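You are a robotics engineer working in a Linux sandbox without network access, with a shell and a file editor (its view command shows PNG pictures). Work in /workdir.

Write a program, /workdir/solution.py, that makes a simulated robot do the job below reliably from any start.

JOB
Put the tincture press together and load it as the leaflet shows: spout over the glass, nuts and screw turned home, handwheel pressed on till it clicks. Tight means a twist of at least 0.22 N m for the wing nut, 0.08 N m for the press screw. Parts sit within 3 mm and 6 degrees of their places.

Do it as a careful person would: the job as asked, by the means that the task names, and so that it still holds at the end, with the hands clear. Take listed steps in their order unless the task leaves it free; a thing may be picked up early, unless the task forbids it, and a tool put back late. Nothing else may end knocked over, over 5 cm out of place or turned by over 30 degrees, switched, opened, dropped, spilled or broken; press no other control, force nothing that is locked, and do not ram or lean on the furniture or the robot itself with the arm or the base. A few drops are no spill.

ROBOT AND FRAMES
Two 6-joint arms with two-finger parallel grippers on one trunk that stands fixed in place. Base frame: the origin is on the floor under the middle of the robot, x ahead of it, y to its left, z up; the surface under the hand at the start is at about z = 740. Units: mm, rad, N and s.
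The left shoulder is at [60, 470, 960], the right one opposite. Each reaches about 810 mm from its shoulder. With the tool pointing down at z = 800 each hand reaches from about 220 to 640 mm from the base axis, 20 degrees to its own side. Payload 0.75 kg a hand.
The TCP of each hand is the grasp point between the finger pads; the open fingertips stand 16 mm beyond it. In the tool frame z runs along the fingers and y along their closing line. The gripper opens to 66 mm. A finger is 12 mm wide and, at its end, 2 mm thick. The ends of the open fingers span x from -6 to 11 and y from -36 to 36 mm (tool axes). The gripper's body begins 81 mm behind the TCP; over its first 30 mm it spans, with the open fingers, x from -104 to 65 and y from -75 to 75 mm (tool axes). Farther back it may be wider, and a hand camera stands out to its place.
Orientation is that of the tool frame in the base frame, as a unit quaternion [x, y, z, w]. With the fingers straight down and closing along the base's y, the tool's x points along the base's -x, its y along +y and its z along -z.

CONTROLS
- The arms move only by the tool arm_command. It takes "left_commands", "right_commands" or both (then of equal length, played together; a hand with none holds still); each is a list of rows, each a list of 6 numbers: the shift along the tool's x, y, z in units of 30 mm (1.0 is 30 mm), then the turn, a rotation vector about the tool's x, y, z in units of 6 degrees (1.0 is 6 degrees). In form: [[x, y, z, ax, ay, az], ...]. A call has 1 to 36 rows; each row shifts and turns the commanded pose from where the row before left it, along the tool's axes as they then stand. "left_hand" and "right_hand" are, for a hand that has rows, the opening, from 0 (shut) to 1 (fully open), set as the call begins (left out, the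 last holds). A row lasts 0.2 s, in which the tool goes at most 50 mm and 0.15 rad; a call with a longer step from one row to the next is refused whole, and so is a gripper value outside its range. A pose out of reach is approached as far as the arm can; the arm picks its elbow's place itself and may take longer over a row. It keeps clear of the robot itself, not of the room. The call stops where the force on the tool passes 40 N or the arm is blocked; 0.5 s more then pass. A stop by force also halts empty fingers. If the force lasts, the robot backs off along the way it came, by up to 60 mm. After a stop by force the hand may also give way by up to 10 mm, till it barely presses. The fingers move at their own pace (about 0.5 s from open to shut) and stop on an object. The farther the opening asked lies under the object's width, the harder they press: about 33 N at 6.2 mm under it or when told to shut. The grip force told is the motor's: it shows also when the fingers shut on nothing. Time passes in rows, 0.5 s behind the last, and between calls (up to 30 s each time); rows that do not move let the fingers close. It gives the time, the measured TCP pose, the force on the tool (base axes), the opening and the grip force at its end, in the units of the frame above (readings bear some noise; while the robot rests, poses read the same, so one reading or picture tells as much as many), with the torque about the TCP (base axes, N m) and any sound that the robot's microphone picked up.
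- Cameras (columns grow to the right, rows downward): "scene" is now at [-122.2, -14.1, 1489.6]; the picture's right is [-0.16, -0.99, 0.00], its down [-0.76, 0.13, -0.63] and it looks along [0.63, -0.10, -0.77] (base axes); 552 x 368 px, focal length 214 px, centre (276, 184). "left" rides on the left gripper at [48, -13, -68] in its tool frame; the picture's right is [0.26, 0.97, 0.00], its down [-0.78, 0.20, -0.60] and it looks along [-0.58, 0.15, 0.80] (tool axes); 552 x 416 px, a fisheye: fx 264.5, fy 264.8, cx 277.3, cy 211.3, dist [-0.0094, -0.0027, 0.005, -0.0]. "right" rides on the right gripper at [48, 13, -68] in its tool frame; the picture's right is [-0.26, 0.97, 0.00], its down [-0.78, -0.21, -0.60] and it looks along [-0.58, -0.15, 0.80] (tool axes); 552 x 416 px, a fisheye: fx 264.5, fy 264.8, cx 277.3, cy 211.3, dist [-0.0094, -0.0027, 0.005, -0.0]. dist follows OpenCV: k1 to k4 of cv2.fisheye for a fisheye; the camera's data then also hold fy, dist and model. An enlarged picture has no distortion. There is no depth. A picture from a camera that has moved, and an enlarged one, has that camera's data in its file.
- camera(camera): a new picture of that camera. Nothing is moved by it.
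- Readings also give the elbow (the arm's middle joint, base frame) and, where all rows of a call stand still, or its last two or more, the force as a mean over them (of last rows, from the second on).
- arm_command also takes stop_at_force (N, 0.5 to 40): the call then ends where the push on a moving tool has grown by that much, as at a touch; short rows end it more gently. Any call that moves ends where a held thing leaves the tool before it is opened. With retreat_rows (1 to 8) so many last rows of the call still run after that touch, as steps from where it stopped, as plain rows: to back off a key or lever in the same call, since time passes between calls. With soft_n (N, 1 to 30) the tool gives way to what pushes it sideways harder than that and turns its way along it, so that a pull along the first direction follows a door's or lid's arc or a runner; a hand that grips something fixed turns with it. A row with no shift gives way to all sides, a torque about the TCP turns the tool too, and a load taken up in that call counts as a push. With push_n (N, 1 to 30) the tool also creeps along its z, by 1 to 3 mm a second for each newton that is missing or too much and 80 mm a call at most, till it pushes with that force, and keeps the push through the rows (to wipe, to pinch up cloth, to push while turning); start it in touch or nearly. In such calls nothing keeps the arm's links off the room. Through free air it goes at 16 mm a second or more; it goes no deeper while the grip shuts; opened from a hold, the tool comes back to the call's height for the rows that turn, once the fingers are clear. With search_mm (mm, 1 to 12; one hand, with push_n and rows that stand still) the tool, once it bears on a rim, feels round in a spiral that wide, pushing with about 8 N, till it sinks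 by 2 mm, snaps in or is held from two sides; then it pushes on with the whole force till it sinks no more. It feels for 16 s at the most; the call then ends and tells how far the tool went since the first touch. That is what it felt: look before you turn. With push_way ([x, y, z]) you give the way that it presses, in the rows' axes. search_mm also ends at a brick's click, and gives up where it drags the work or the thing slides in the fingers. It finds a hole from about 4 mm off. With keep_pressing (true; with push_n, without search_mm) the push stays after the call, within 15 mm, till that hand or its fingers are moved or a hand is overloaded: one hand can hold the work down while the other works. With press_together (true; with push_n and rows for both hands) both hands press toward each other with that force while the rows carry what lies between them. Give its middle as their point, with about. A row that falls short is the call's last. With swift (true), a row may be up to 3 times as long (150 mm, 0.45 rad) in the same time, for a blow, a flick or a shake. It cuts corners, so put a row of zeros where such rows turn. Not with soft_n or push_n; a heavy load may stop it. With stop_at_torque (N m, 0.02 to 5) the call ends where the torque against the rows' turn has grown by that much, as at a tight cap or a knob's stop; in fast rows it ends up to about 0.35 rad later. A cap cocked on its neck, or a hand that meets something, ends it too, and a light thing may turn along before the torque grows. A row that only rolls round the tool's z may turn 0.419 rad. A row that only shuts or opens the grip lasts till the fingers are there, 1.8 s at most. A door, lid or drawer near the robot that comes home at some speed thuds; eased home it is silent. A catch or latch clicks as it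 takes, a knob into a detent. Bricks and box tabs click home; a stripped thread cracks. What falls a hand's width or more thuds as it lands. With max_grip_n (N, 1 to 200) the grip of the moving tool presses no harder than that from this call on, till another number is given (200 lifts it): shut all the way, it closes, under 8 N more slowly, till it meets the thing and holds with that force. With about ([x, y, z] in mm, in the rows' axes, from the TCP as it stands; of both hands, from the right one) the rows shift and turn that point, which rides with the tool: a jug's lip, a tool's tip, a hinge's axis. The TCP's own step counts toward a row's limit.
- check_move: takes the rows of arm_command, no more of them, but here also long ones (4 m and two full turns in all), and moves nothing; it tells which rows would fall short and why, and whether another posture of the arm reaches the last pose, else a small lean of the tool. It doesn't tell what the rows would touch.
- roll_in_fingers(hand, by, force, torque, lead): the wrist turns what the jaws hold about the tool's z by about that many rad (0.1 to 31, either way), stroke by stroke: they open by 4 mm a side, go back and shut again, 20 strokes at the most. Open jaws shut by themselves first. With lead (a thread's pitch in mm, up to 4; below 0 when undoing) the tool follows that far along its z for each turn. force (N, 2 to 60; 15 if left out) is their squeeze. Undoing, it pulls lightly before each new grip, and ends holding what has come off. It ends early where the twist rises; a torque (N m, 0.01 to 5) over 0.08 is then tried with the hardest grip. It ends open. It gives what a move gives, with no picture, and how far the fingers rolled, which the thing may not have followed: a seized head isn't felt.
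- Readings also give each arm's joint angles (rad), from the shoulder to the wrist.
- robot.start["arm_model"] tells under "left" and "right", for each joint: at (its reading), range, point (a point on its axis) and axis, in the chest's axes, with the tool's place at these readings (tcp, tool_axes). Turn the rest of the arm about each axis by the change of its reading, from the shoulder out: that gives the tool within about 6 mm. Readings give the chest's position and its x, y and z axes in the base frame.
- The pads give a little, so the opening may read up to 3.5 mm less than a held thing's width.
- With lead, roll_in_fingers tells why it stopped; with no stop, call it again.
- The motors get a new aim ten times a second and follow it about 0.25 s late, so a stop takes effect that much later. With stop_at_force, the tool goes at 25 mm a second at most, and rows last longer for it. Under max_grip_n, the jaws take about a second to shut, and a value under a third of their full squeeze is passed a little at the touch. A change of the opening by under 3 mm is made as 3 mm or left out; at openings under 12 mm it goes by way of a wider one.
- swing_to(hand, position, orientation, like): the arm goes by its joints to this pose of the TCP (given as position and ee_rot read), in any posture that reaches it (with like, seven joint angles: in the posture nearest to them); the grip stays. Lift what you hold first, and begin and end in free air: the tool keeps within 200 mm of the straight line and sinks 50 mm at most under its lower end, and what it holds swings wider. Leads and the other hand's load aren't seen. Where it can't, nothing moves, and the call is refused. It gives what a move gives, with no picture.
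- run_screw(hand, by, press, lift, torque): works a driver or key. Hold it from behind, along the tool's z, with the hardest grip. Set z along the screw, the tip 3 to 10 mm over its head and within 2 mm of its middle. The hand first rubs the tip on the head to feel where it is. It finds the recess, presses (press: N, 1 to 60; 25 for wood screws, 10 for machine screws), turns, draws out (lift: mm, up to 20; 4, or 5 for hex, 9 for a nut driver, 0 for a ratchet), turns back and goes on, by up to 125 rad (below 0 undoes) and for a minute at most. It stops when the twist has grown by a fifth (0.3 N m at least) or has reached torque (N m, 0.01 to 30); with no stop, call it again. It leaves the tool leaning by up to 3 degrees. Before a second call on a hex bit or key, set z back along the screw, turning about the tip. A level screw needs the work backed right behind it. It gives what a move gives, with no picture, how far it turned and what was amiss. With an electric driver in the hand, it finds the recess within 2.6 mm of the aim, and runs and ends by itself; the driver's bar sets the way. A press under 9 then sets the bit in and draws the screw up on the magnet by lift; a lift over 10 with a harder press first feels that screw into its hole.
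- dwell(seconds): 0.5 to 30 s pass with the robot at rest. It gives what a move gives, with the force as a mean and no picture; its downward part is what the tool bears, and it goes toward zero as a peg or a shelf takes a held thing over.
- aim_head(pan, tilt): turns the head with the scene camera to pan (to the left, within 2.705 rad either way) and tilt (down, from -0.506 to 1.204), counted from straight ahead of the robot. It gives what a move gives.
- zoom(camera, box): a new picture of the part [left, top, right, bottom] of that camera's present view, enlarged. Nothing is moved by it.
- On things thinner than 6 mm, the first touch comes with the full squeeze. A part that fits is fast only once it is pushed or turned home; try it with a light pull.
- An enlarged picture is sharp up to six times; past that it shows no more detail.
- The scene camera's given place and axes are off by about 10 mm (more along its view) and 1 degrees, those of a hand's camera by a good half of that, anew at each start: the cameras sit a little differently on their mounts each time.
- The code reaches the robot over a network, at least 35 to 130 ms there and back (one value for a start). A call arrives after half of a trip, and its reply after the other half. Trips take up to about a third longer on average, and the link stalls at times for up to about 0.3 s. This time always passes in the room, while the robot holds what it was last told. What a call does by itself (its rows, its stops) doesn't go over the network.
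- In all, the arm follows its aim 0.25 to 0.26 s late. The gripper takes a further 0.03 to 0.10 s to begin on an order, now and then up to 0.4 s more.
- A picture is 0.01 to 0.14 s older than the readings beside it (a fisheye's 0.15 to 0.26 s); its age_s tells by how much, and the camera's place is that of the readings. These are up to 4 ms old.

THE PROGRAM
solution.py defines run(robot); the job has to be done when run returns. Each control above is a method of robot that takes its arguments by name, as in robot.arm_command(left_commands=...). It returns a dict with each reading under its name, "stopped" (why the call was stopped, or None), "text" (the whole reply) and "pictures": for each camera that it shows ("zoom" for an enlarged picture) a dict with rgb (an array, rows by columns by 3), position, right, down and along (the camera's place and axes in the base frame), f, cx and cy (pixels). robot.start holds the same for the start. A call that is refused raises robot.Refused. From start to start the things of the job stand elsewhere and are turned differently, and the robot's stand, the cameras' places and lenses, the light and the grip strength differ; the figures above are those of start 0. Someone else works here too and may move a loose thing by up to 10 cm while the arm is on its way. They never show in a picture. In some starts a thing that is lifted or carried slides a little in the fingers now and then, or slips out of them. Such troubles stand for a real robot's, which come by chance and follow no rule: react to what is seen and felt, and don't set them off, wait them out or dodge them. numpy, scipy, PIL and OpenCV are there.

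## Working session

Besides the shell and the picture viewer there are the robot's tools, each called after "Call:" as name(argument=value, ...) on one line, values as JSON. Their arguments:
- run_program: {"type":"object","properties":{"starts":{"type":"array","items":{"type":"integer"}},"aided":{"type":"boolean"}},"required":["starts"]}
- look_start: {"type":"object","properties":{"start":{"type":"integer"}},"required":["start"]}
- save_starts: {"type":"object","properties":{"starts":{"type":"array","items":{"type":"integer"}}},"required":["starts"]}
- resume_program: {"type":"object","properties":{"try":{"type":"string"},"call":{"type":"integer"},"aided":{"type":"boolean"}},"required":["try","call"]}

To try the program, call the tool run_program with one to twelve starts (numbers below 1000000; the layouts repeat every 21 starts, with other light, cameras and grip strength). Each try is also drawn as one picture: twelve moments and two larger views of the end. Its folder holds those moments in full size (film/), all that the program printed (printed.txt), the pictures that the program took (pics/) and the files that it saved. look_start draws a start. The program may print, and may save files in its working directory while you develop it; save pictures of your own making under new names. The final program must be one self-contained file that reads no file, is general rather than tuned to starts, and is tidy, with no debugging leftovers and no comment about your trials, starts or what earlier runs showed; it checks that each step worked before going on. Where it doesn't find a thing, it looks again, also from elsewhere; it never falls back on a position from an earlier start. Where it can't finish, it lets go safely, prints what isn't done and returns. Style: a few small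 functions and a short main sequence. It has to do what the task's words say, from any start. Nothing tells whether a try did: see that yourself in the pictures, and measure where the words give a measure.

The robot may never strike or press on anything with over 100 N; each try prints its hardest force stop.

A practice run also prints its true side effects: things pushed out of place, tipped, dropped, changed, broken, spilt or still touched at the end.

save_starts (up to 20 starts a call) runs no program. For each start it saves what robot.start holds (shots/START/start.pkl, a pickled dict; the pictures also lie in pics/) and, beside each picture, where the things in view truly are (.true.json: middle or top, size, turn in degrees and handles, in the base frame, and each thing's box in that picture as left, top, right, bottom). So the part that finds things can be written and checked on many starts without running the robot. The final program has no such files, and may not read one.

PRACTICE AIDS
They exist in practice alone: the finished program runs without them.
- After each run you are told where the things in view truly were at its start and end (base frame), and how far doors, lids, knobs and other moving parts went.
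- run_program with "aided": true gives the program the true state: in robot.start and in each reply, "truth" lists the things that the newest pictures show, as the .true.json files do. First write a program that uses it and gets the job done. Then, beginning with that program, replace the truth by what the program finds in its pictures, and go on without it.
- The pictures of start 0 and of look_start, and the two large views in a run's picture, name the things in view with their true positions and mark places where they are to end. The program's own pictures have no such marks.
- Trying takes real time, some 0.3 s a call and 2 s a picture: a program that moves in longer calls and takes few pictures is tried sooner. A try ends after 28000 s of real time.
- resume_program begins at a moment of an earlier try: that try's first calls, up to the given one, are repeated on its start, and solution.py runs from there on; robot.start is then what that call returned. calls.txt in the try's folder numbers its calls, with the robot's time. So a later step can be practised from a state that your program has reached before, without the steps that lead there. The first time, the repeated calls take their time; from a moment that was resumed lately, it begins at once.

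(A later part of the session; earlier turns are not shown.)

```bash
cd /workdir; cat src/6_room.py src/7_finding.py src/8_bench.py
```

```text
# ---------------------------------------------------------------- room to move

CELL, MAP_CORNER, MAP_SIZE = 2.0, np.array([-60, -840]), np.array([420, 840])
MAP_X, MAP_Y = np.indices(MAP_SIZE) * CELL + MAP_CORNER[:, None, None]
MARGINS = np.array([0, 2, 4, 6, 10, 14, 20, 30])
CROWDING = np.array([np.inf, np.inf, 30, 16, 9, 5, 2.5, 1, 0])      # the cost of keeping just so many margins


def cells(points):
    index = np.clip((points[..., :2] - MAP_CORNER) / CELL + 0.5, 0, MAP_SIZE - 1).astype(np.int32)
    return index[..., 0], index[..., 1]


def footprint(points):
    hull = cv2.convexHull(np.ascontiguousarray(np.transpose(cells(points)[::-1])))
    return cv2.fillConvexPoly(np.zeros(MAP_SIZE, np.uint8), hull, 1) > 0


def covered(solid, T):
    cover = footprint(place(T, solid.corners))
    return cover & ~footprint(place(T, solid.hollow.corners)) if solid.hollow and lean(T) < 0.3 else cover


def widen(image, radius):
    size = 2 * int(radius / CELL) + 1
    return cv2.dilate(image, cv2.getStructuringElement(cv2.MORPH_ELLIPSE, (size, size)))


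def depth_inside(mask):
    return cv2.distanceTransform(np.uint8(mask), cv2.DIST_L2, 5) * CELL


def lattice(xs, ys, zs, spacing=11):
    """Points all over the two z faces of a box."""
    return np.transpose(mesh(*(np.linspace(a, b, int((b - a) / spacing) + 2) for a, b in (xs, ys)), zs))


FINGER_POINTS = np.vstack([lattice((-2 - 0.35 * back, 10 + 0.3 * back), (0, 2 + 0.33 * back), [FINGERTIP - back])
                           for back in (0, 8, 18, 30, 44, 60)])
HAND_POINTS = np.vstack([lattice((-38, 30), (-77, 77), (-75, -102)), lattice((42, 66), (-28, 28), (-73, -95)),
                         lattice((-116, -45), (-25, 25), (-100, -142)), lattice((-35, 35), (-35, 35), (-150, -220), 24)])
FOREARM_POINTS = np.vstack([circle(42, z, n=8) for z in range(60, 320, 25)])


class Terrain:
    """The heights of what stands on the table, and of what may stand beyond the stretch that the parts lie on."""

    def __init__(self, things, beyond):
        from_shoulder = np.hypot(MAP_X - 60, abs(MAP_Y) - 470)
        height = TABLE + np.select([from_shoulder < 75, from_shoulder < 115, MAP_X < 180], [270, 110, 95], -4)
        height = height.astype(np.float32)
        for shape, T in things:
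            for solid in shape.solids:
                cover = covered(solid, T)
                height[cover] = np.maximum(height[cover], place(T, solid.corners)[:, 2].max())
        self.levels = np.stack([widen(height, margin) for margin in MARGINS], -1).astype(np.int16)
        self.unknown = TABLE + np.select([beyond < 70, abs(MAP_Y) > 630, MAP_X > 260], [-8, 900, 275], -8)
        self.free = depth_inside((beyond < 20) & (height < TABLE))

    def crowding(self, arm, q, opening, load=np.zeros((0, 3)), drop=0):
        """For each set of joint angles, a cost that grows as the arm and its load come near to things."""
        costs, opening = [np.zeros(0)], np.broadcast_to(opening, len(q))
        for first in range(0, len(q), 300):
            some = slice(first, first + 300)
            tools, fingers = arm.forward(q[some]), FINGER_POINTS + opening[some, None, None] * [0, 0.5, 0]
            body = np.hstack([place(tools, HAND_POINTS), place(arm.elbow(q[some]), FOREARM_POINTS)]) - [0, 0, 6]
            points = np.hstack([body, place(tools, fingers), place(tools, fingers * [1, -1, 1]), place(tools, load)])
            spots, z = cells(points), points[..., 2] - drop
            kept = np.all(z[..., None] > self.levels[spots] - 0.5, 1).sum(1)
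            costs.append(CROWDING[kept] + 0.3 * np.sum(z < self.unknown[spots], 1))
        return np.concatenate(costs)

    def route(self, arm, goal, load=np.zeros((0, 3))):
        """Joint angles that lift the tool, swing it over what is in the way and lower it onto the goal."""
        ends, best = (arm.planned, goal), (np.inf, None)
        for level in np.arange(max(T[2, 3] for T in ends), TABLE + 480, 20):
            up, down = (arm.inverse(pose(z=np.linspace(0, level - T[2, 3], 12)) @ T) for T in ends)
            up, down = arm.within_limits(up, arm.plan), arm.within_limits(down, down[0])
            across = np.linspace(up[-1], down[-1], int(abs(up[-1] - down[-1]).max() / 0.04) + 2)
            cost = (min(self.crowding(arm, across, arm.gap, load, 18).max(), 200) + 0.06 * (level - TABLE)
                    + 0.3 * min(self.crowding(arm, np.vstack([up[2:], down[2:]]), arm.gap, load).max(), 200))
            if cost < best[0]:
                best = cost, np.vstack([up, across, down[::-1]])
            if best[0] < 0.06 * (level + 20 - TABLE):
                break
        return best[1]

# ---------------------------------------------------------------- finding things by their colour

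# Logarithms of redness, yellowness and brightness against the table's wood, and the spread of the last.
COLOURS = {"wood": (0, 0, 0, 0.5), "bright": (-0.24, -0.25, 0.85, 0.45), "clear": (-0.2, -0.18, 0.55, 0.7),
           "dark": (-0.21, -0.25, -0.95, 0.45), "herb": (-0.17, 0.02, 0.85, 0.4), "pine": (-0.06, 0.1, 0.6, 0.35),
           "blue": (-0.45, -0.45, 0.5, 0.5), "green": (-0.62, 0.03, 0.45, 0.5), "red": (0.72, -0.13, -0.25, 0.5)}
WORKTOP = (MAP_X > 170) & (MAP_X < 720) & (abs(MAP_Y) < 780)


def likeness(view, colours):
    """For each of the colours, how much each pixel looks like it."""
    tones = np.log(cv2.GaussianBlur(view.rgb, (0, 0), 0.7) + 0.03) @ np.float32([[1, 0, 0], [-1, 1, 1], [0, -1, 0]])
    tones -= np.percentile(tones[::4, ::4], 88, (0, 1))
    for _ in range(3):
        wood = np.exp(-100 * (tones[..., 0] ** 2 + tones[..., 1] ** 2))
        tones -= np.tensordot(wood, tones) / wood.sum()
    tones[..., 2] -= cv2.blur(wood * tones[..., 2], (101, 101)) / (cv2.blur(wood, (101, 101)) + 0.01)
    for *middle, spread in map(COLOURS.get, colours):
        yield np.exp(-0.5 * (tones - middle) ** 2 @ np.array([0.07 + 0.2 * norm(middle[:2])] * 2 + [spread]) ** -2)


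def unhidden(view, things):
    """The pixels that neither the fingers nor the known things cover."""
    mask = cv2.circle(np.zeros(view.size[::-1], np.float32), view.centre.astype(int).tolist(), 258, 1, -1)
    bodies = [place(view.tool @ pose(y=side * view.gap / 2), finger.corners) for side, finger in zip((-1, 1), FINGERS)]
    bodies = [(body[:, None] + body).reshape(-1, 3) / 2 for body in bodies]
    for body in bodies + [place(T, solid.corners) for shape, T in things for solid in shape.solids]:
        cv2.fillConvexPoly(mask, cv2.convexHull(view.project(place(inv(view.pose), body)).astype(np.int32)), 0)
    return cv2.erode(mask, np.ones((5, 5)))


def from_above(views, colour, height, things=()):
    """Maps, at a height over the table, of where the views show a colour and where they show wood."""
    total = np.zeros((*MAP_SIZE, 3), np.float32) + [0, 0.005, 0.05]
    for view in views:
        X = place(inv(view.pose), np.dstack([MAP_X, MAP_Y, np.full(MAP_SIZE, TABLE + height)]))
        mask, pixels = unhidden(view, things), view.project(X)
        layers = np.dstack([*likeness(view, (colour, "wood")), mask]) * mask[..., None]
        total += sample(layers, pixels) * (view.shows(pixels) * (400 / norm(X, axis=2)) ** 4)[..., None]
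    for known, T in things:
        total[widen(np.uint8(footprint(place(T, known.corners))), 5) > 0] = 0, 0.8, 1
    return np.float32(total[..., 0] / total[..., 2]), np.float32(total[..., 1] / total[..., 2])


def table_top(views):
    """A map of the distance inside the table's edge."""
    wood = cv2.morphologyEx(np.uint8(from_above(views, "wood", 0)[1] > 0.5), cv2.MORPH_OPEN, np.ones((9, 9)))
    patches = cv2.connectedComponents(wood)[1]
    largest = patches == np.bincount(patches[wood > 0]).argmax()
    top = footprint(np.c_[MAP_X[largest], MAP_Y[largest]])
    return depth_inside(top) - depth_inside(~top)


def herb_share(view, T):
    """How much of the bundle's top at T shows the colour of herbs."""
    points = np.vstack([circle(r, BUNDLE.height, n=r) for r in (8, 14, 19)])
    X = place(inv(view.pose) @ T, points)
    greenness = np.log(view.smooth(2)) @ np.float32([-2, 4, -2])
    herb = sample(greenness, view.project(X)[None])[0] > np.percentile(greenness, 30) + 0.14
    seen = view.arm.clear(view, X, view.gap)
    return np.sum(seen & herb) / max(seen.sum(), 10)


def stencils(shape, T):
    """Filters for the shape's face less its border, and for the table round it."""
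    T, reach = pose(*MAP_CORNER + 200) @ T, int((shape.radius + 28) / CELL)
    crop = lambda mask: np.float32(mask[100 - reach:101 + reach, 100 - reach:101 + reach])
    face = crop(np.any([covered(solid, T) for solid in shape.solids if place(T, solid.corners)[:, 2].max() > shape.face - 12], 0))
    whole = crop(np.any([footprint(place(T, solid.corners)) for solid in shape.solids], 0))
    border, ring = widen(face, 10) - widen(face, 2), widen(whole, 26) - widen(whole, 8)
    face *= 1 + 3 * widen(1 - face, 8)
    return face / face.sum() - border / border.sum(), ring / ring.sum()


def guesses(views, shape, things, zone=WORKTOP, count=1):
    """The likeliest poses of a shape on the table."""
    colour, wood = from_above(views, shape.colour, shape.face, things)
    turned = np.concatenate([pose(yaw=(around(16) if lean(rest) else shape.yaws(10 / shape.radius))) @ rest for rest in shape.rests])
    merits, which = np.zeros(MAP_SIZE), np.zeros(MAP_SIZE, int)
    for k, (face, ring) in enumerate(stencils(shape, T) for T in turned):
        merit = cv2.filter2D(colour, -1, face) * cv2.filter2D(wood, -1, ring) * zone
        merits, which = np.maximum(merits, merit), np.where(merit > merits, k, which)
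    for _ in range(count):
        best = np.unravel_index(merits.argmax(), MAP_SIZE)
        if merits[best] > 0.03:
            yield pose(MAP_X[best], MAP_Y[best], TABLE) @ turned[which[best]]
        merits *= np.hypot(MAP_X - MAP_X[best], MAP_Y - MAP_Y[best]) > shape.radius + 10


def rivals(shape, T):
    """The poses that a rough look cannot tell from T."""
    if shape is NUT and T[2, 3] < TABLE + 20:
        return np.concatenate([pose(*NUT.middle(T)[:2, 3], TABLE, around(12)) @ rest for rest in NUT.rests])
    return T @ pose(yaw=shape.yaws(PI / 8)) if shape in (NUT, SCREW) else [T]


# ---------------------------------------------------------------- the bench

@dataclass(eq=False)
class Part:
    shape: Shape
    seat: np.ndarray = None     # its place in the base's frame
    entry: float = 0            # how far above the seat it first meets what takes it
    drop: float = 0             # how far above the seat the fingers must let it go
    pitch: float = 0            # of its thread
    twist: float = 0            # at which it is tight, in N m
    pose: np.ndarray = None     # where in the room it was last
    lost: bool = True           # not known to lie there any more
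    mounted: bool = False

    @property
    def corners(self):
        return place(self.pose, self.shape.corners)

    @property
    def seats(self):
        """The seat, turned in each of the ways that the part may go onto it."""
        return self.seat @ pose(yaw=around(24 if self.pitch else self.shape.turns or 24))


class Bench:
    """The arms and all that is known about the table."""

    def __init__(self, robot):
        self.arms = [Arm(robot, name) for name in ("left", "right")]
        self.base, self.holder = Part(BASE), Part(HOLDER)
        self.parts = [Part(GLASS, pose(0, GLASS_Y, 8), 3), Part(PAN, pose(0, AXIS_Y, 56), 4),
                      Part(DISC, pose(0, AXIS_Y, 60), 10), Part(SLEEVE, pose(0, AXIS_Y, 60), 10),
                      Part(BUNDLE, pose(0, AXIS_Y, 70), 55, 42), Part(PLATE, pose(0, AXIS_Y, 110), 15),
                      Part(BAR, pose(0, AXIS_Y, 175), 34),
                      *(Part(NUT, pose(x, AXIS_Y, 191), 18, 8, 1.25, 0.22) for x in POSTS),
                      Part(SCREW, pose(0, AXIS_Y, 138), 59, 15, 3, 0.08), Part(WHEEL, pose(0, AXIS_Y, 240), 8, 3)]
        self.bar, self.screw, self.wheel = self.parts[6], self.parts[9], self.parts[10]
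        self.everything = [self.base, self.holder] + self.parts
        self.beyond = np.full(MAP_SIZE, np.inf)     # the distance from the stretch of table that the parts lie on
        self.inside = np.zeros(MAP_SIZE)            # the distance inside the table's edge
        self.sightings, self.bases, self.hold = [], [], None
        self.holder_shift = np.zeros(2)

    def things(self, *without):
        return [(part.shape, part.pose) for part in self.everything if not part.lost and part not in without]

    def put(self, part, T):
        """Note where a part is; what is mounted on the base goes with the base."""
        for other in self.parts:
            if other.mounted and part is self.base:
                other.pose = T @ inv(part.pose) @ other.pose
        part.pose, part.lost = T, False

    def terrain(self, *without):
        """A lost part is still steered clear of where it last was."""
        without += (self.hold.part,) if self.hold else ()
        return Terrain([(part.shape, part.pose) for part in self.everything
                        if part.pose is not None and part not in without], self.beyond)

    def mark_out(self, inside):
        """Note the table's edge, and the stretch of it that the things lie on, short of the leaflet behind."""
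        corners = np.vstack([part.corners for part in self.everything if not part.lost])
        low, high = corners.min(0), corners.max(0)
        stretch = footprint(np.vstack([corners, rectangle(0, min(high[0], 520), low[1], high[1], 0)]))
        self.inside, self.beyond = inside, depth_inside(~stretch | (inside < 25))

    def shun(self):
        """Remember that something went wrong in the arms' present postures."""
        for arm in self.arms:
            arm.misses.append(arm.planned)

    def from_shoulders(self, points):
        return norm(points[..., None, :2] - [arm.shoulder[:2] for arm in self.arms], axis=-1)

    def travel(self, arm, goal):
        """Take the tool to a pose in free air; the other arm makes way first."""
        for other in self.arms:
            if other is not arm:
                self.park(other)
        self.swing(arm, goal)

    def swing(self, arm, goal):
        load = self.hold.load if self.hold and self.hold.arm is arm else np.zeros((0, 3))
        arm.fly(arm.rows(self.terrain().route(arm, goal, load), 40))
        arm.learn(0.6)

    def park(self, arm):
        home = pose(285, -470 * arm.side, 1080, 0, PI)
        if norm(arm.tool[:3, 3] - home[:3, 3]) > 30:
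            self.swing(arm, home)

    def vantages(self, arm, point, far, steep, count=3000):
        """Joint angles, with their costs, from which the camera sees a point from the given range of distances."""
        def draw(low, high):
            return RANDOM.uniform(low, high, count)

        cameras = (pose(*point, draw(-PI, PI), PI - steep * np.sqrt(draw(0, 1))) @ pose(z=-draw(*far), yaw=draw(-PI, PI))
                   @ pose(pitch=draw(-0.2, 0.2), roll=draw(-0.45, -0.05)))
        q = arm.inverse(cameras @ inv(arm.camera))
        q = q[arm.allows(q, 0.05)][:600]
        tools = arm.forward(q) if len(q) else np.zeros((0, 4, 4))
        return q, (self.terrain().crowding(arm, q, WIDEST, drop=15) + 20 * np.maximum(PI - lean(tools) - 0.9, 0)
                   + arm.misgivings(tools))

    def go_over(self, point, far, steep, arms):
        """Bring one of the cameras to where it looks down on a point; gives its arm."""
        options = []
        for arm in arms:
            q, costs = self.vantages(arm, point, far, steep)
            if len(q):
                cameras = arm.forward(q) @ arm.camera
                costs += (norm(cameras[:, :3, 3] - point, axis=1) / 2 + norm(cameras[:, :2, 3] - point[:2], axis=1)
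                          + 20 * abs(q - arm.joints).max(1) + 400 * cameras[:, 2, 2]) / 20
                options.append((costs.min(), arm, q[costs.argmin()]))
        cost, arm, q = min(options, key=lambda option: option[0], default=(np.inf, None, None))
        if not np.isfinite(cost):
            raise Setback("no camera can get a view there")
        self.travel(arm, arm.forward(q))
        return arm

    def survey_views(self):
        return [self.go_over(np.array([x, -arm.side * y, TABLE]), (340, 460), 0.6, [arm]).look()
                for arm in self.arms for x, y in ((300, 480), (520, 420), (560, 120), (300, 130))]

    def views_round(self, T):
        """Two wide views, from different sides, of the table under a pose."""
        middle = np.r_[np.clip(T[:2, 3], (260, -600), (560, 600)), TABLE]
        return [self.go_over(middle + [0, y, 0], (320, 460), 0.7, self.arms).look() for y in (-70, 70)]

    def find_fingers(self, views):
        """Fix each camera's place on its hand by where it sees the open fingers."""
        for arm in self.arms:
            seen = [inv(view.pose) @ fit(view, OPEN_FINGERS, view.tool, [6, 4, 7, 0, 0, 0], axes=view.tool)[0]
                    for view in views if view.arm is arm]
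            arm.fingers_seen = np.median(seen, 0)
            arm.mount_error[:3] = -(arm.mount @ arm.fingers_seen)[:3, 3]

    def sight_base(self, count):
        """Look at the base from postures that differ widely, and calibrate the arms on it."""
        views, bases = [], self.bases + [self.base.pose]
        for arm in self.arms:
            used = [view.read for view, _, _ in self.sightings if view.arm is arm] + [arm.read]
            q, costs = self.vantages(arm, self.base.pose[:3, 3] + [0, 0, 80], (260, 480), 1.0, 6000)
            far = norm(arm.forward(q)[:, :3, 3] - self.base.pose[:3, 3], axis=1)
            for _ in range(count):
                novelty = norm((q[:, None] - used) * [1, 1, 1, 1.5, 1.5, 0.5], axis=2).min(1)
                used.append(q[np.argmax(novelty - far / 300 - costs / 5)])
                self.travel(arm, arm.forward(used[-1]))
                views.append(arm.look(BASE, self.base.pose))
        for doubt in (0.3,) if self.bases else (1.4, 1, 0.4):
            fits = [fit(view, BASE, bases[-1], doubt * np.array([18, 18, 12, 0.035, 0.035, 0.05]), self.things(self.base),
                        windows=(3, 3, 2, 1.5, 1, 1, 1)) for view in views]
            found = [(view, inv(view.pose) @ T, len(self.bases)) for view, (T, support) in zip(views, fits) if support > 0.65]
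            note("sight", np.array([support for _, support in fits]) * 100)
            if len(found) < count:
                raise Setback("the base could not be measured")
            calibrate(self.arms, self.sightings + found, bases)
        self.sightings, self.bases = self.sightings + found, bases
        self.put(self.base, bases[-1])


def measure(bench, view, part, starts, doubt):
    """Fit a part to a view from each of the starting poses and note the best; gives how far the part has moved."""
    shape, whole, windows = part.shape, [part], (2, 1.5, 1, 0.6, 0.6)
    if part is bench.base:
        shape, whole = (FRAME, [part, bench.bar]) if bench.bar.mounted else (BASE, whole)
        windows = (3, 2, 1.5, 1, 1)
    others = bench.things(*whole) + ([(bench.hold.shape, bench.hold.pose)] if bench.hold else [])
    fits = [fit(view, shape, T, [*doubt[:5], max(doubt[5], 0.2 * (lean(T) > 0.5))], others, windows=windows) for T in starts]
    T, support = max(fits, key=lambda found: found[1])
    if shape is BUNDLE:
        support = herb_share(view, T)
    note("measure", part.shape.name, view.arm.name, "%.2f" % support, untwist(inv(part.pose) @ T) * DEG, np.sort([f[1] * 100 for f in fits])[::-1][1:6] if len(fits) > 1 else "")
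    if shape is NUT and abs(lean(T) - PI / 2) < 0.27:
        T = min(NUT.middle(T) @ pose(z=-8.5) @ ROLLED, key=lambda rest: apart(rest, T))
    shift = apart(T, part.pose)
    needed = 0.62 if lean(T) > 0.5 else 0.55 if len(starts) > 1 else shape.support
    if support < (shape.support - 0.1 if shift < 4 and len(starts) == 1 else needed):
        part.lost = True
        raise Setback(f"the {part.shape.name} is not where it was")
    bench.put(part, T)
    return shift


def locate(bench, arm, part, turned=False):
    """Measure a part's pose from where the hand is, also if it may have turned or tipped."""
    doubt = [4, 4, 3, 0.008, 0.008, 0.02] if part is bench.base else [6, 6, 4, 0.015, 0.015, 0]
    starts = rivals(part.shape, part.pose) if turned else [part.pose]
    return measure(bench, arm.look(part.shape, part.pose), part, starts, doubt)


def inspect(bench, part, guess):
    """Go and see whether a part lies at about the guessed pose."""
    bench.put(part, guess)
    try:
        arm = bench.go_over(part.shape.middle(guess)[:3, 3], (170 + part.shape.height, 450), 0.8, bench.arms)
        if part.mounted:
            locate(bench, arm, bench.base)
        view = arm.look(part.shape, part.pose)
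        measure(bench, view, part, rivals(part.shape, part.pose), [7, 7, 3, 0.008, 0.008, 0.06 * (part.shape.turns > 0)])
        measure(bench, view, part, [part.pose], [2, 2, 2, 0.01, 0.01, 0])
    except Setback:
        part.lost = True
        bench.shun()
    return not part.lost


def places_to_look(bench, part):
    """Where a lost part may be: at its last place, near there, or anywhere on the table."""
    last, zone = part.pose, WORKTOP & (bench.beyond < 120)
    if last is not None:
        yield from [last] * (3 if part.mounted else 1)
    part.mounted = False
    if part is bench.screw:
        find(bench, bench.holder)
        yield bench.holder.pose @ pose(z=8)
        return
    if last is not None:
        yield from guesses(bench.views_round(last), part.shape, bench.things(part), zone, 2)
    yield from guesses(bench.survey_views(), part.shape, bench.things(part), zone, 4)


def find(bench, part):
    last = part.pose
    if not any(inspect(bench, part, guess) for guess in places_to_look(bench, part)):
        part.pose = last
        raise Setback(f"the {part.shape.name} cannot be found")


def find_lost(bench):
    for part in bench.everything:
        if part.lost:
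            find(bench, part)


def survey(bench):
    """Look the table over, calibrate the arms on the base and find every part."""
    views = bench.survey_views()
    bench.find_fingers(views)
    clearest_first = [BASE, BAR, WHEEL, HOLDER, SCREW, PAN, SLEEVE, DISC, BUNDLE, PLATE, NUT, GLASS]
    for part in sorted(bench.everything, key=lambda part: clearest_first.index(part.shape)):
        if part is bench.screw:
            bench.put(part, bench.holder.pose @ pose(z=8))
            continue
        guess = next(guesses(views, part.shape, bench.things(part)), None)
        if guess is None:
            raise Setback(f"the {part.shape.name} is not in view")
        bench.put(part, guess)
        if part is bench.base:
            bench.sight_base(5)
    for part in sorted(bench.everything[1:], key=lambda part: -part.pose[1, 3]):
        inspect(bench, part, part.pose)
    bench.mark_out(table_top(views))
```

```bash
cd /workdir; cat src/9_handling.py src/9r_clearing.py
```

```text
# ---------------------------------------------------------------- picking and placing

HOVER, RELAY = 45, 25      # the height to look from; the cost of setting a part down on the way
IN_HAND = np.array([2.5, 0.7, 2.5, 0.025, 0.06, 0.02])


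def efforts(arm, grasps, places, terrain, rise=HOVER + 5):
    """The cost of holding a part at each of the places by each of the grasps; infinite where the arm cannot."""
    tools = places[:, None] @ np.array([grasp.tool for grasp in grasps])
    openings = np.broadcast_to([grasp.opening for grasp in grasps], tools.shape[:2])
    tilt, costs = PI - lean(tools), np.full(tools.shape[:2], np.inf)
    q, above = arm.inverse(tools), arm.inverse(pose(z=rise) @ tools)
    able = (tilt < 0.95) & arm.allows(q, 0.07) & arm.allows(above, 0.03) & (abs(q - above).max(-1) < 1)
    costs[able] = (12 * tilt[able] + 25 * np.maximum(1.0 - above[able, 2], 0) + 20 * np.maximum(0.65 - q[able, 4], 0)
                   + 4 * ~arm.allows(q[able], 0.18) + arm.misgivings(tools[able])
                   + terrain.crowding(arm, q[able], openings[able]))
    hidden = np.maximum(-arm.side * inv(np.array([grasp.tool for grasp in grasps]))[:, 1, 3], 0)     # behind a finger
    costs += np.minimum(hidden / 7, 7) + [0 if grasp.firm else 8 for grasp in grasps]
    return costs + 30 * np.where(lean(places) < 1, lean(places) ** 2, 0)[:, None]


def free_spots(shape, room, count):
    """Poses on the table in which a shape can be set down, by a map of the room that there is round each place."""
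    x, y = (RANDOM.permutation(np.argwhere(room > 30))[:20 * count] * CELL + MAP_CORNER).T
    spots = pose(x, y, TABLE, RANDOM.uniform(-PI, PI, len(x))) @ RANDOM.choice(shape.rests + shape.leans, len(x))
    return spots[room[cells(place(spots, shape.cloud))].min(1) > 20][:count]


def plan_carry(bench, part, goals, firm, later=0):
    """The first carry on the cheapest way to one of the goals, each of which may cost something later.

    Gives the arm, the grasp, the place and whether that is a goal.
    """
    shape, terrain = part.shape, bench.terrain(part)
    shared = np.hypot(MAP_X - 60, abs(MAP_Y) + 470) < 720
    near = np.hypot(MAP_X - part.pose[0, 3], MAP_Y - part.pose[1, 3]) < 200
    places = np.concatenate([[part.pose], goals])
    costs = np.array([efforts(arm, shape.grasps, places, terrain) for arm in bench.arms])
    costs[:, 1:, [firm and not grasp.firm for grasp in shape.grasps]] = np.inf
    for relays in range(3):
        is_goal = np.arange(1, len(places)) <= len(goals)
        to_go = np.full(len(is_goal), np.inf)
        to_go[is_goal] = later
        for _ in range(2):
            holding = (costs[:, 1:] + to_go[:, None]).min(1, keepdims=True)
            to_go = np.where(is_goal, to_go, (costs[:, 1:] + holding).min((0, 2)) + RELAY)
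        total = costs[:, :1] + costs[:, 1:] + (to_go + norm((places[1:] - part.pose)[:, :3, 3], axis=1) / 100)[:, None]
        if total.min() - np.min(later) < (35, 100, np.inf)[relays] or relays == 2 or shape is SCREW:
            break
        count = 14000 * 3**relays // len(shape.grasps)
        spots = np.concatenate([free_spots(shape, terrain.free * zone, count // n) for zone, n in ((shared, 1), (near, 2))])
        places = np.concatenate([places, spots])
        costs = np.hstack([costs, [efforts(arm, shape.grasps, spots, terrain) for arm in bench.arms]])
    if not np.isfinite(total.min()):
        raise OutOfReach(f"no hand can take the {shape.name} there")
    a, n, g = np.unravel_index(total.argmin(), total.shape)
    note("plan", shape.name, bench.arms[a].name, part.pose[:2, 3], "goal" if is_goal[n] else "", places[n + 1][:3, 3], "cost %.0f+%.0f+%.0f" % (costs[a, 0, g], costs[a, n + 1, g], to_go[n]), "tilt %.2f" % (PI - lean(part.pose @ shape.grasps[g].tool)))
    return bench.arms[a], shape.grasps[g], places[n + 1], is_goal[n]


class Hold:
    """A part in a hand."""

    def __init__(self, arm, part, grasp):
        self.arm, self.part, self.grasp, self.shape, self.origin = arm, part, grasp, part.shape, part.pose
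        shift = (inv(arm.tool) @ part.pose @ grasp.tool)[:3, 3]
        self.in_tool = pose(shift[0], 0, shift[2]) @ inv(grasp.tool)

    @property
    def pose(self):
        return self.arm.tool @ self.in_tool

    @property
    def load(self):
        return place(self.in_tool, self.shape.cloud)

    def see(self):
        """Measure how the part sits between the fingers; whether it was found there."""
        view, pads = self.arm.look(self.shape, self.pose), self.arm.tool @ pose(z=8)
        rigid = self.shape is not BUNDLE    # the bundle hangs upright, and its outline is too rough to tell more
        T, support = fit(view, self.shape, self.pose, IN_HAND * np.repeat([1, rigid], 3), axes=pads)
        to_beat = support + 0.1
        for swing in (0, -0.3, 0.3, -0.6, 0.6) if rigid and support < 0.8 else ():
            other, share = fit(view, self.shape, pads @ pose(pitch=swing) @ inv(pads) @ self.pose, 3 * IN_HAND, axes=pads)
            merit = share - norm(((inv(other) - inv(self.pose)) @ pads)[:3, 3]) / 50
            if merit > to_beat:
                T, support, to_beat = other, share, merit
        note("hand", self.shape.name, "%.2f" % support, "gap", self.arm.gap, untwist(inv(view.tool) @ T @ self.grasp.tool) * DEG)
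        if support >= self.shape.support - 0.1:
            self.in_tool = inv(view.tool) @ T
        return support >= self.shape.support - 0.1 or not rigid

    def efforts(self, places, terrain):
        return efforts(self.arm, [Grasp(inv(self.in_tool), self.grasp.width, self.grasp.opening)], places, terrain)[:, 0]

    def check(self, bench, goal):
        """Make sure that the part is held, and not so askew that the hand cannot take it to the goal."""
        if not (-6 < self.arm.gap - self.grasp.width < 3 and self.see()):
            raise Setback(f"the {self.shape.name} is not in the hand as it should be")
        if apart(self.in_tool @ self.grasp.tool, np.eye(4)) > 9 and self.efforts(goal[None], bench.terrain())[0] > 60:
            raise Setback(f"the {self.shape.name} has slid in the hand")


def approach(bench, arm, part, grasp):
    """Bring the open fingers round a part, aiming by the camera."""
    if abs(arm.gap - grasp.opening) > 3:
        arm.grip(grasp.opening)
    bench.travel(arm, pose(z=HOVER) @ part.pose @ grasp.tool)
    locate(bench, arm, part)
    for _ in range(3):
        tool = part.pose @ grasp.tool
        tips = place(tool, FINGER_POINTS)[:, 2].min()
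        arm.settle(pose(z=np.clip(part.corners[:, 2].max() + 6 - tips, 10, HOVER)) @ tool, 1.3)
        if locate(bench, arm, part) < 1.5:
            break
    arm.glide(part.pose @ grasp.tool)
    note("at", untwist(inv(part.pose @ grasp.tool) @ arm.tool) * DEG, arm.force)
    if arm.stopped or arm.tool[2, 3] - arm.planned[2, 3] + arm.force[2] > 11:
        raise Setback(f"the fingers did not get round the {part.shape.name}")


def pick(bench, arm, part, grasp):
    approach(bench, arm, part, grasp)
    for _ in range(3):
        arm.grip(0, grasp.squeeze)
        if arm.gap < grasp.width + 3:
            break
        arm.glide(pose(z=1.5) @ arm.planned)    # a gentle grip does not shut while the fingertips rub on the table
    bench.hold, part.lost, part.mounted = Hold(arm, part, grasp), True, False
    arm.glide(pose(z=HOVER) @ arm.planned, 10)


def release(arm, opening, rise=HOVER):
    """Take the strain off the arm, open the fingers and lift them."""
    arm.glide(arm.tool)
    arm.grip(opening)
    arm.glide(pose(z=rise) @ arm.planned)


def let_go(bench):
    hold, bench.hold = bench.hold, None
    bench.put(hold.part, hold.pose)
    release(hold.arm, hold.grasp.opening)


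def lower(hold, goal, entry, drop=0):
    """Take the tool down to a goal in stages, feeling for the way in where the part stands on an edge."""
    def height():
        return arm.tool[2, 3] - goal[2, 3]

    arm = hold.arm
    for _ in range(int(entry - drop) // 10 + 3):
        depth = max(height() - 11, drop - 2.5)
        arm.glide(pose(z=depth) @ goal, 5)
        note("depth", depth.__round__(1), (arm.tool - goal)[:3, 3], arm.force)
        if height() > max(depth + 3.5, drop + 2.6) and hold.shape is not BUNDLE:
            arm.push(6, search_mm=5)
            note("search", (arm.tool - goal)[:3, 3], arm.force, arm.reply["text"].split("first touch")[-1][:22])
            goal = pose(*np.clip((arm.tool - goal)[:2, 3], -3.5, 3.5)) @ goal
        if height() < drop + 4.5 and depth < drop:
            return
    raise Setback(f"the {hold.shape.name} does not go down")


def set_down(bench, spot):
    """Stand the held part on the table, or the screw in its holder."""
    hold, entry = bench.hold, 32 * (bench.hold.shape is SCREW)
    bench.travel(hold.arm, pose(z=entry + 25) @ spot @ inv(hold.in_tool))
    hold.see()
    hold.arm.settle(pose(z=entry + 10) @ spot @ inv(hold.in_tool), 1.5)
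    if entry:
        lower(hold, spot @ inv(hold.in_tool), entry)
    else:
        hold.arm.glide(pose(z=-3.5) @ spot @ inv(hold.in_tool), 5)
    let_go(bench)
    hold.part.pose = pose(*(hold.part.pose - spot)[:2, 3]) @ spot
    locate(bench, hold.arm, hold.part, turned=True)


def put_aside(bench):
    """Set down what is held, at a place that suits the way it now sits in the fingers."""
    hold, terrain = bench.hold, bench.terrain()
    spots = np.concatenate([[hold.origin], free_spots(hold.shape, terrain.free, 1500 * (hold.shape is not SCREW))])
    costs = hold.efforts(spots, terrain) + norm((spots - hold.origin)[:, :3, 3], axis=1) / 30 + 10 * (lean(spots) > 1)
    set_down(bench, spots[costs.argmin()])


def fetch(bench, part, goals, firm, later=0):
    """Get the part into a hand that can hold it at one of the goals; gives that goal."""
    for _ in range(6):
        arm, grasp, spot, is_goal = plan_carry(bench, part, goals, firm, later)
        pick(bench, arm, part, grasp)
        bench.hold.check(bench, spot)
        if is_goal:
            return spot
        set_down(bench, spot)
    raise Setback(f"the {part.shape.name} does not get to its place")


def align(bench, seat, height):
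    """Hold the part just over its seat, by what the camera shows of both; gives the tool's pose at the seat."""
    def over(z):
        return bench.base.pose @ pose(z=z) @ seat @ inv(hold.in_tool)

    hold = bench.hold
    bench.travel(hold.arm, over(height + 14))
    for turn in range(4):
        hold.check(bench, bench.base.pose @ pose(z=hold.part.drop) @ seat)
        locate(bench, hold.arm, bench.base)
        note("off", untwist(inv(bench.base.pose @ pose(z=height) @ seat) @ hold.pose) * DEG)
        if turn and apart(hold.arm.tool, over(height)) < 1.3:
            break
        hold.arm.settle(over(height))
    return over(0)


def sits(bench, part, slack=0):
    """Whether the part is on its seat, or at most `slack` above it."""
    off = inv(bench.base.pose @ part.seat) @ part.pose
    turns = 0 if part.pitch else part.shape.turns
    turn = abs(np.angle(np.exp(1j * heading(off) * turns))) / max(turns, 1)
    errors = np.array([norm(place(off, np.array([[0, 0, part.shape.height / 2]]))[0, :2]), max(off[2, 3] - slack, -off[2, 3] - 4), lean(off), turn])
    note("SITS", part.shape.name, errors * [1, 1, 57.3, 57.3], off[2, 3].round(1))
    return np.all(errors < np.array([3.5, 2.7, min(2.2 / part.shape.radius, 0.09), 0.065]) * (3 if part.shape is BUNDLE else 1))


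def seated(bench, part, slack=0):
    """Like `sits`, but a part on the press that seems to be off is measured again from elsewhere."""
    if part.mounted and not sits(bench, part, slack):
        bench.shun()
        find(bench, part)
    return sits(bench, part, slack)


def put_on(bench, part):
    """Take a part to the press and lower it onto its seat."""
    make_room(bench, part, [], bench.base.pose)
    goal = fetch(bench, part, bench.base.pose @ pose(z=part.drop) @ part.seats, True)
    arm, seat = bench.hold.arm, pose(z=-part.drop) @ inv(bench.base.pose) @ goal
    checkpoint(bench, part.shape.name + " held")
    lower(bench.hold, align(bench, seat, part.entry + 4), part.entry, part.drop)
    let_go(bench)
    part.pose, part.mounted = bench.base.pose @ seat if part.shape is BUNDLE else part.pose, True
    locate(bench, arm, bench.base)
    locate(bench, arm, part)


# ---------------------------------------------------------------- making room

def ease(bench, shape, T, terrain):
    """The cost of the easiest grasp of a shape at T."""
    return min(efforts(arm, shape.grasps, T[None], terrain).min() for arm in bench.arms)


def outlook(bench, part, press, places=None):
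    """The cost of taking a part, from where it lies or from each of the places, straight to the press at a pose."""
    before = bench.parts[:bench.parts.index(part)]
    things = [(BASE, press)] + [(other.shape, press @ other.seat) for other in before]
    things += [(other.shape, other.pose) for other in (bench.holder, bench.screw) if other not in before + [part]]
    terrain, firm = Terrain(things, bench.beyond), [grasp for grasp in part.shape.grasps if grasp.firm]
    costs = np.min([efforts(arm, firm, part.pose[None] if places is None else places, terrain)
                    + efforts(arm, firm, press @ pose(z=part.drop) @ part.seats, terrain).min(0) for arm in bench.arms], (0, 2))
    return costs[0] if places is None else costs


def drag(bench, arm, part, grasp, shift, safe=lambda ahead: True):
    """Slide a part over the table. The arm gives under the load, so its aim leads by what it has fallen behind."""
    approach(bench, arm, part, grasp)
    arm.grip(0)
    note("post", arm.gap)
    start, way = arm.tool[:2, 3], unit(shift)
    for _ in range(int(norm(shift) / 20) + 6):
        gone = (arm.tool[:2, 3] - start) @ way
        ahead = start + way * min(gone + 24, norm(shift)) - arm.tool[:2, 3]
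        note("pull", gone.round(), "off", np.cross([*way, 0], [*(arm.tool[:2, 3] - start), 0])[2].round(), (arm.tool - arm.planned)[:3, 3], arm.force)
        if not safe(ahead) or gone > norm(shift) - 4 or arm.stopped:
            break
        arm.glide(pose(*ahead) @ arm.planned, 8)
    note("slid", gone.round(), "of", norm(shift).round(), arm.gap, arm.force, (arm.tool - arm.planned)[:3, 3], arm.reply["stopped"])
    arm.stalls += bool(arm.stopped)
    release(arm, grasp.opening)


def set_aside(bench, part, keep_off, press, staying=np.inf):
    """Move a part, if that can be done and pays, to a free place from which it will be easy to take to the press."""
    room = Terrain(bench.things(part) + keep_off, bench.beyond).free - 8
    spots = free_spots(part.shape, room, 30000 // len(part.shape.grasps))
    spots = spots[lean(spots) < 1]
    if len(spots):
        later = np.minimum(outlook(bench, part, press, pose(*spots[:, :2, 3].T, TABLE, heading(spots))), 100)
        with suppress(OutOfReach):
            if later.min() + RELAY < staying:
                set_down(bench, fetch(bench, part, spots, False, later))


def shift_holder(bench, part, keep_off):
    """Draw the holder aside by its screw, no farther than it may end from its place, to let a hand get at a part."""
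    holder, screw = bench.holder, bench.screw
    others = bench.things(part, holder, screw)
    room = Terrain(bench.things(holder, screw) + keep_off, bench.beyond).free

    def cost(move):
        beside = [(HOLDER, move @ holder.pose), (SCREW, move @ screw.pose)]
        return (ease(bench, part.shape, part.pose, Terrain(others + beside, bench.beyond))
                + ease(bench, SCREW, move @ screw.pose, Terrain(others + beside[:1], bench.beyond))
                + 10 * max(8 - room[cells(place(move @ holder.pose, HOLDER.cloud))].min(), 0))

    far, way = mesh((20, 36), around(12))
    move = min(pose(*-bench.holder_shift) @ pose(far * np.cos(way), far * np.sin(way)), key=cost)
    note("plan holder", move[:2, 3], cost(move), cost(np.eye(4)))
    if cost(move) < cost(np.eye(4)) - 10:
        arm, grasp, end, _ = plan_carry(bench, screw, [move @ screw.pose], True)
        drag(bench, arm, screw, grasp, move[:2, 3])
        bench.put(screw, end)
        bench.holder_shift += move[:2, 3]
        bench.put(holder, move @ holder.pose)
        locate(bench, arm, holder)
        locate(bench, arm, screw)


def make_room(bench, part, keep_off, press):
    """Move the one thing, if there is one, that keeps the hands from a part."""
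    def without(other=None):
        gone = (other, bench.holder) if other is bench.screw and part is not other else (other,)
        return ease(bench, part.shape, part.pose, bench.terrain(part, *gone))

    if without() > 30 and not part.mounted:
        blocker = min((other for other in bench.parts if not other.mounted), key=without)
        if without(blocker) < without() - 12 and blocker is bench.screw:
            shift_holder(bench, part, keep_off)
        elif without(blocker) < without() - 12:
            set_aside(bench, blocker, keep_off + [(FRAME, part.shape.middle(part.pose))], press)
```

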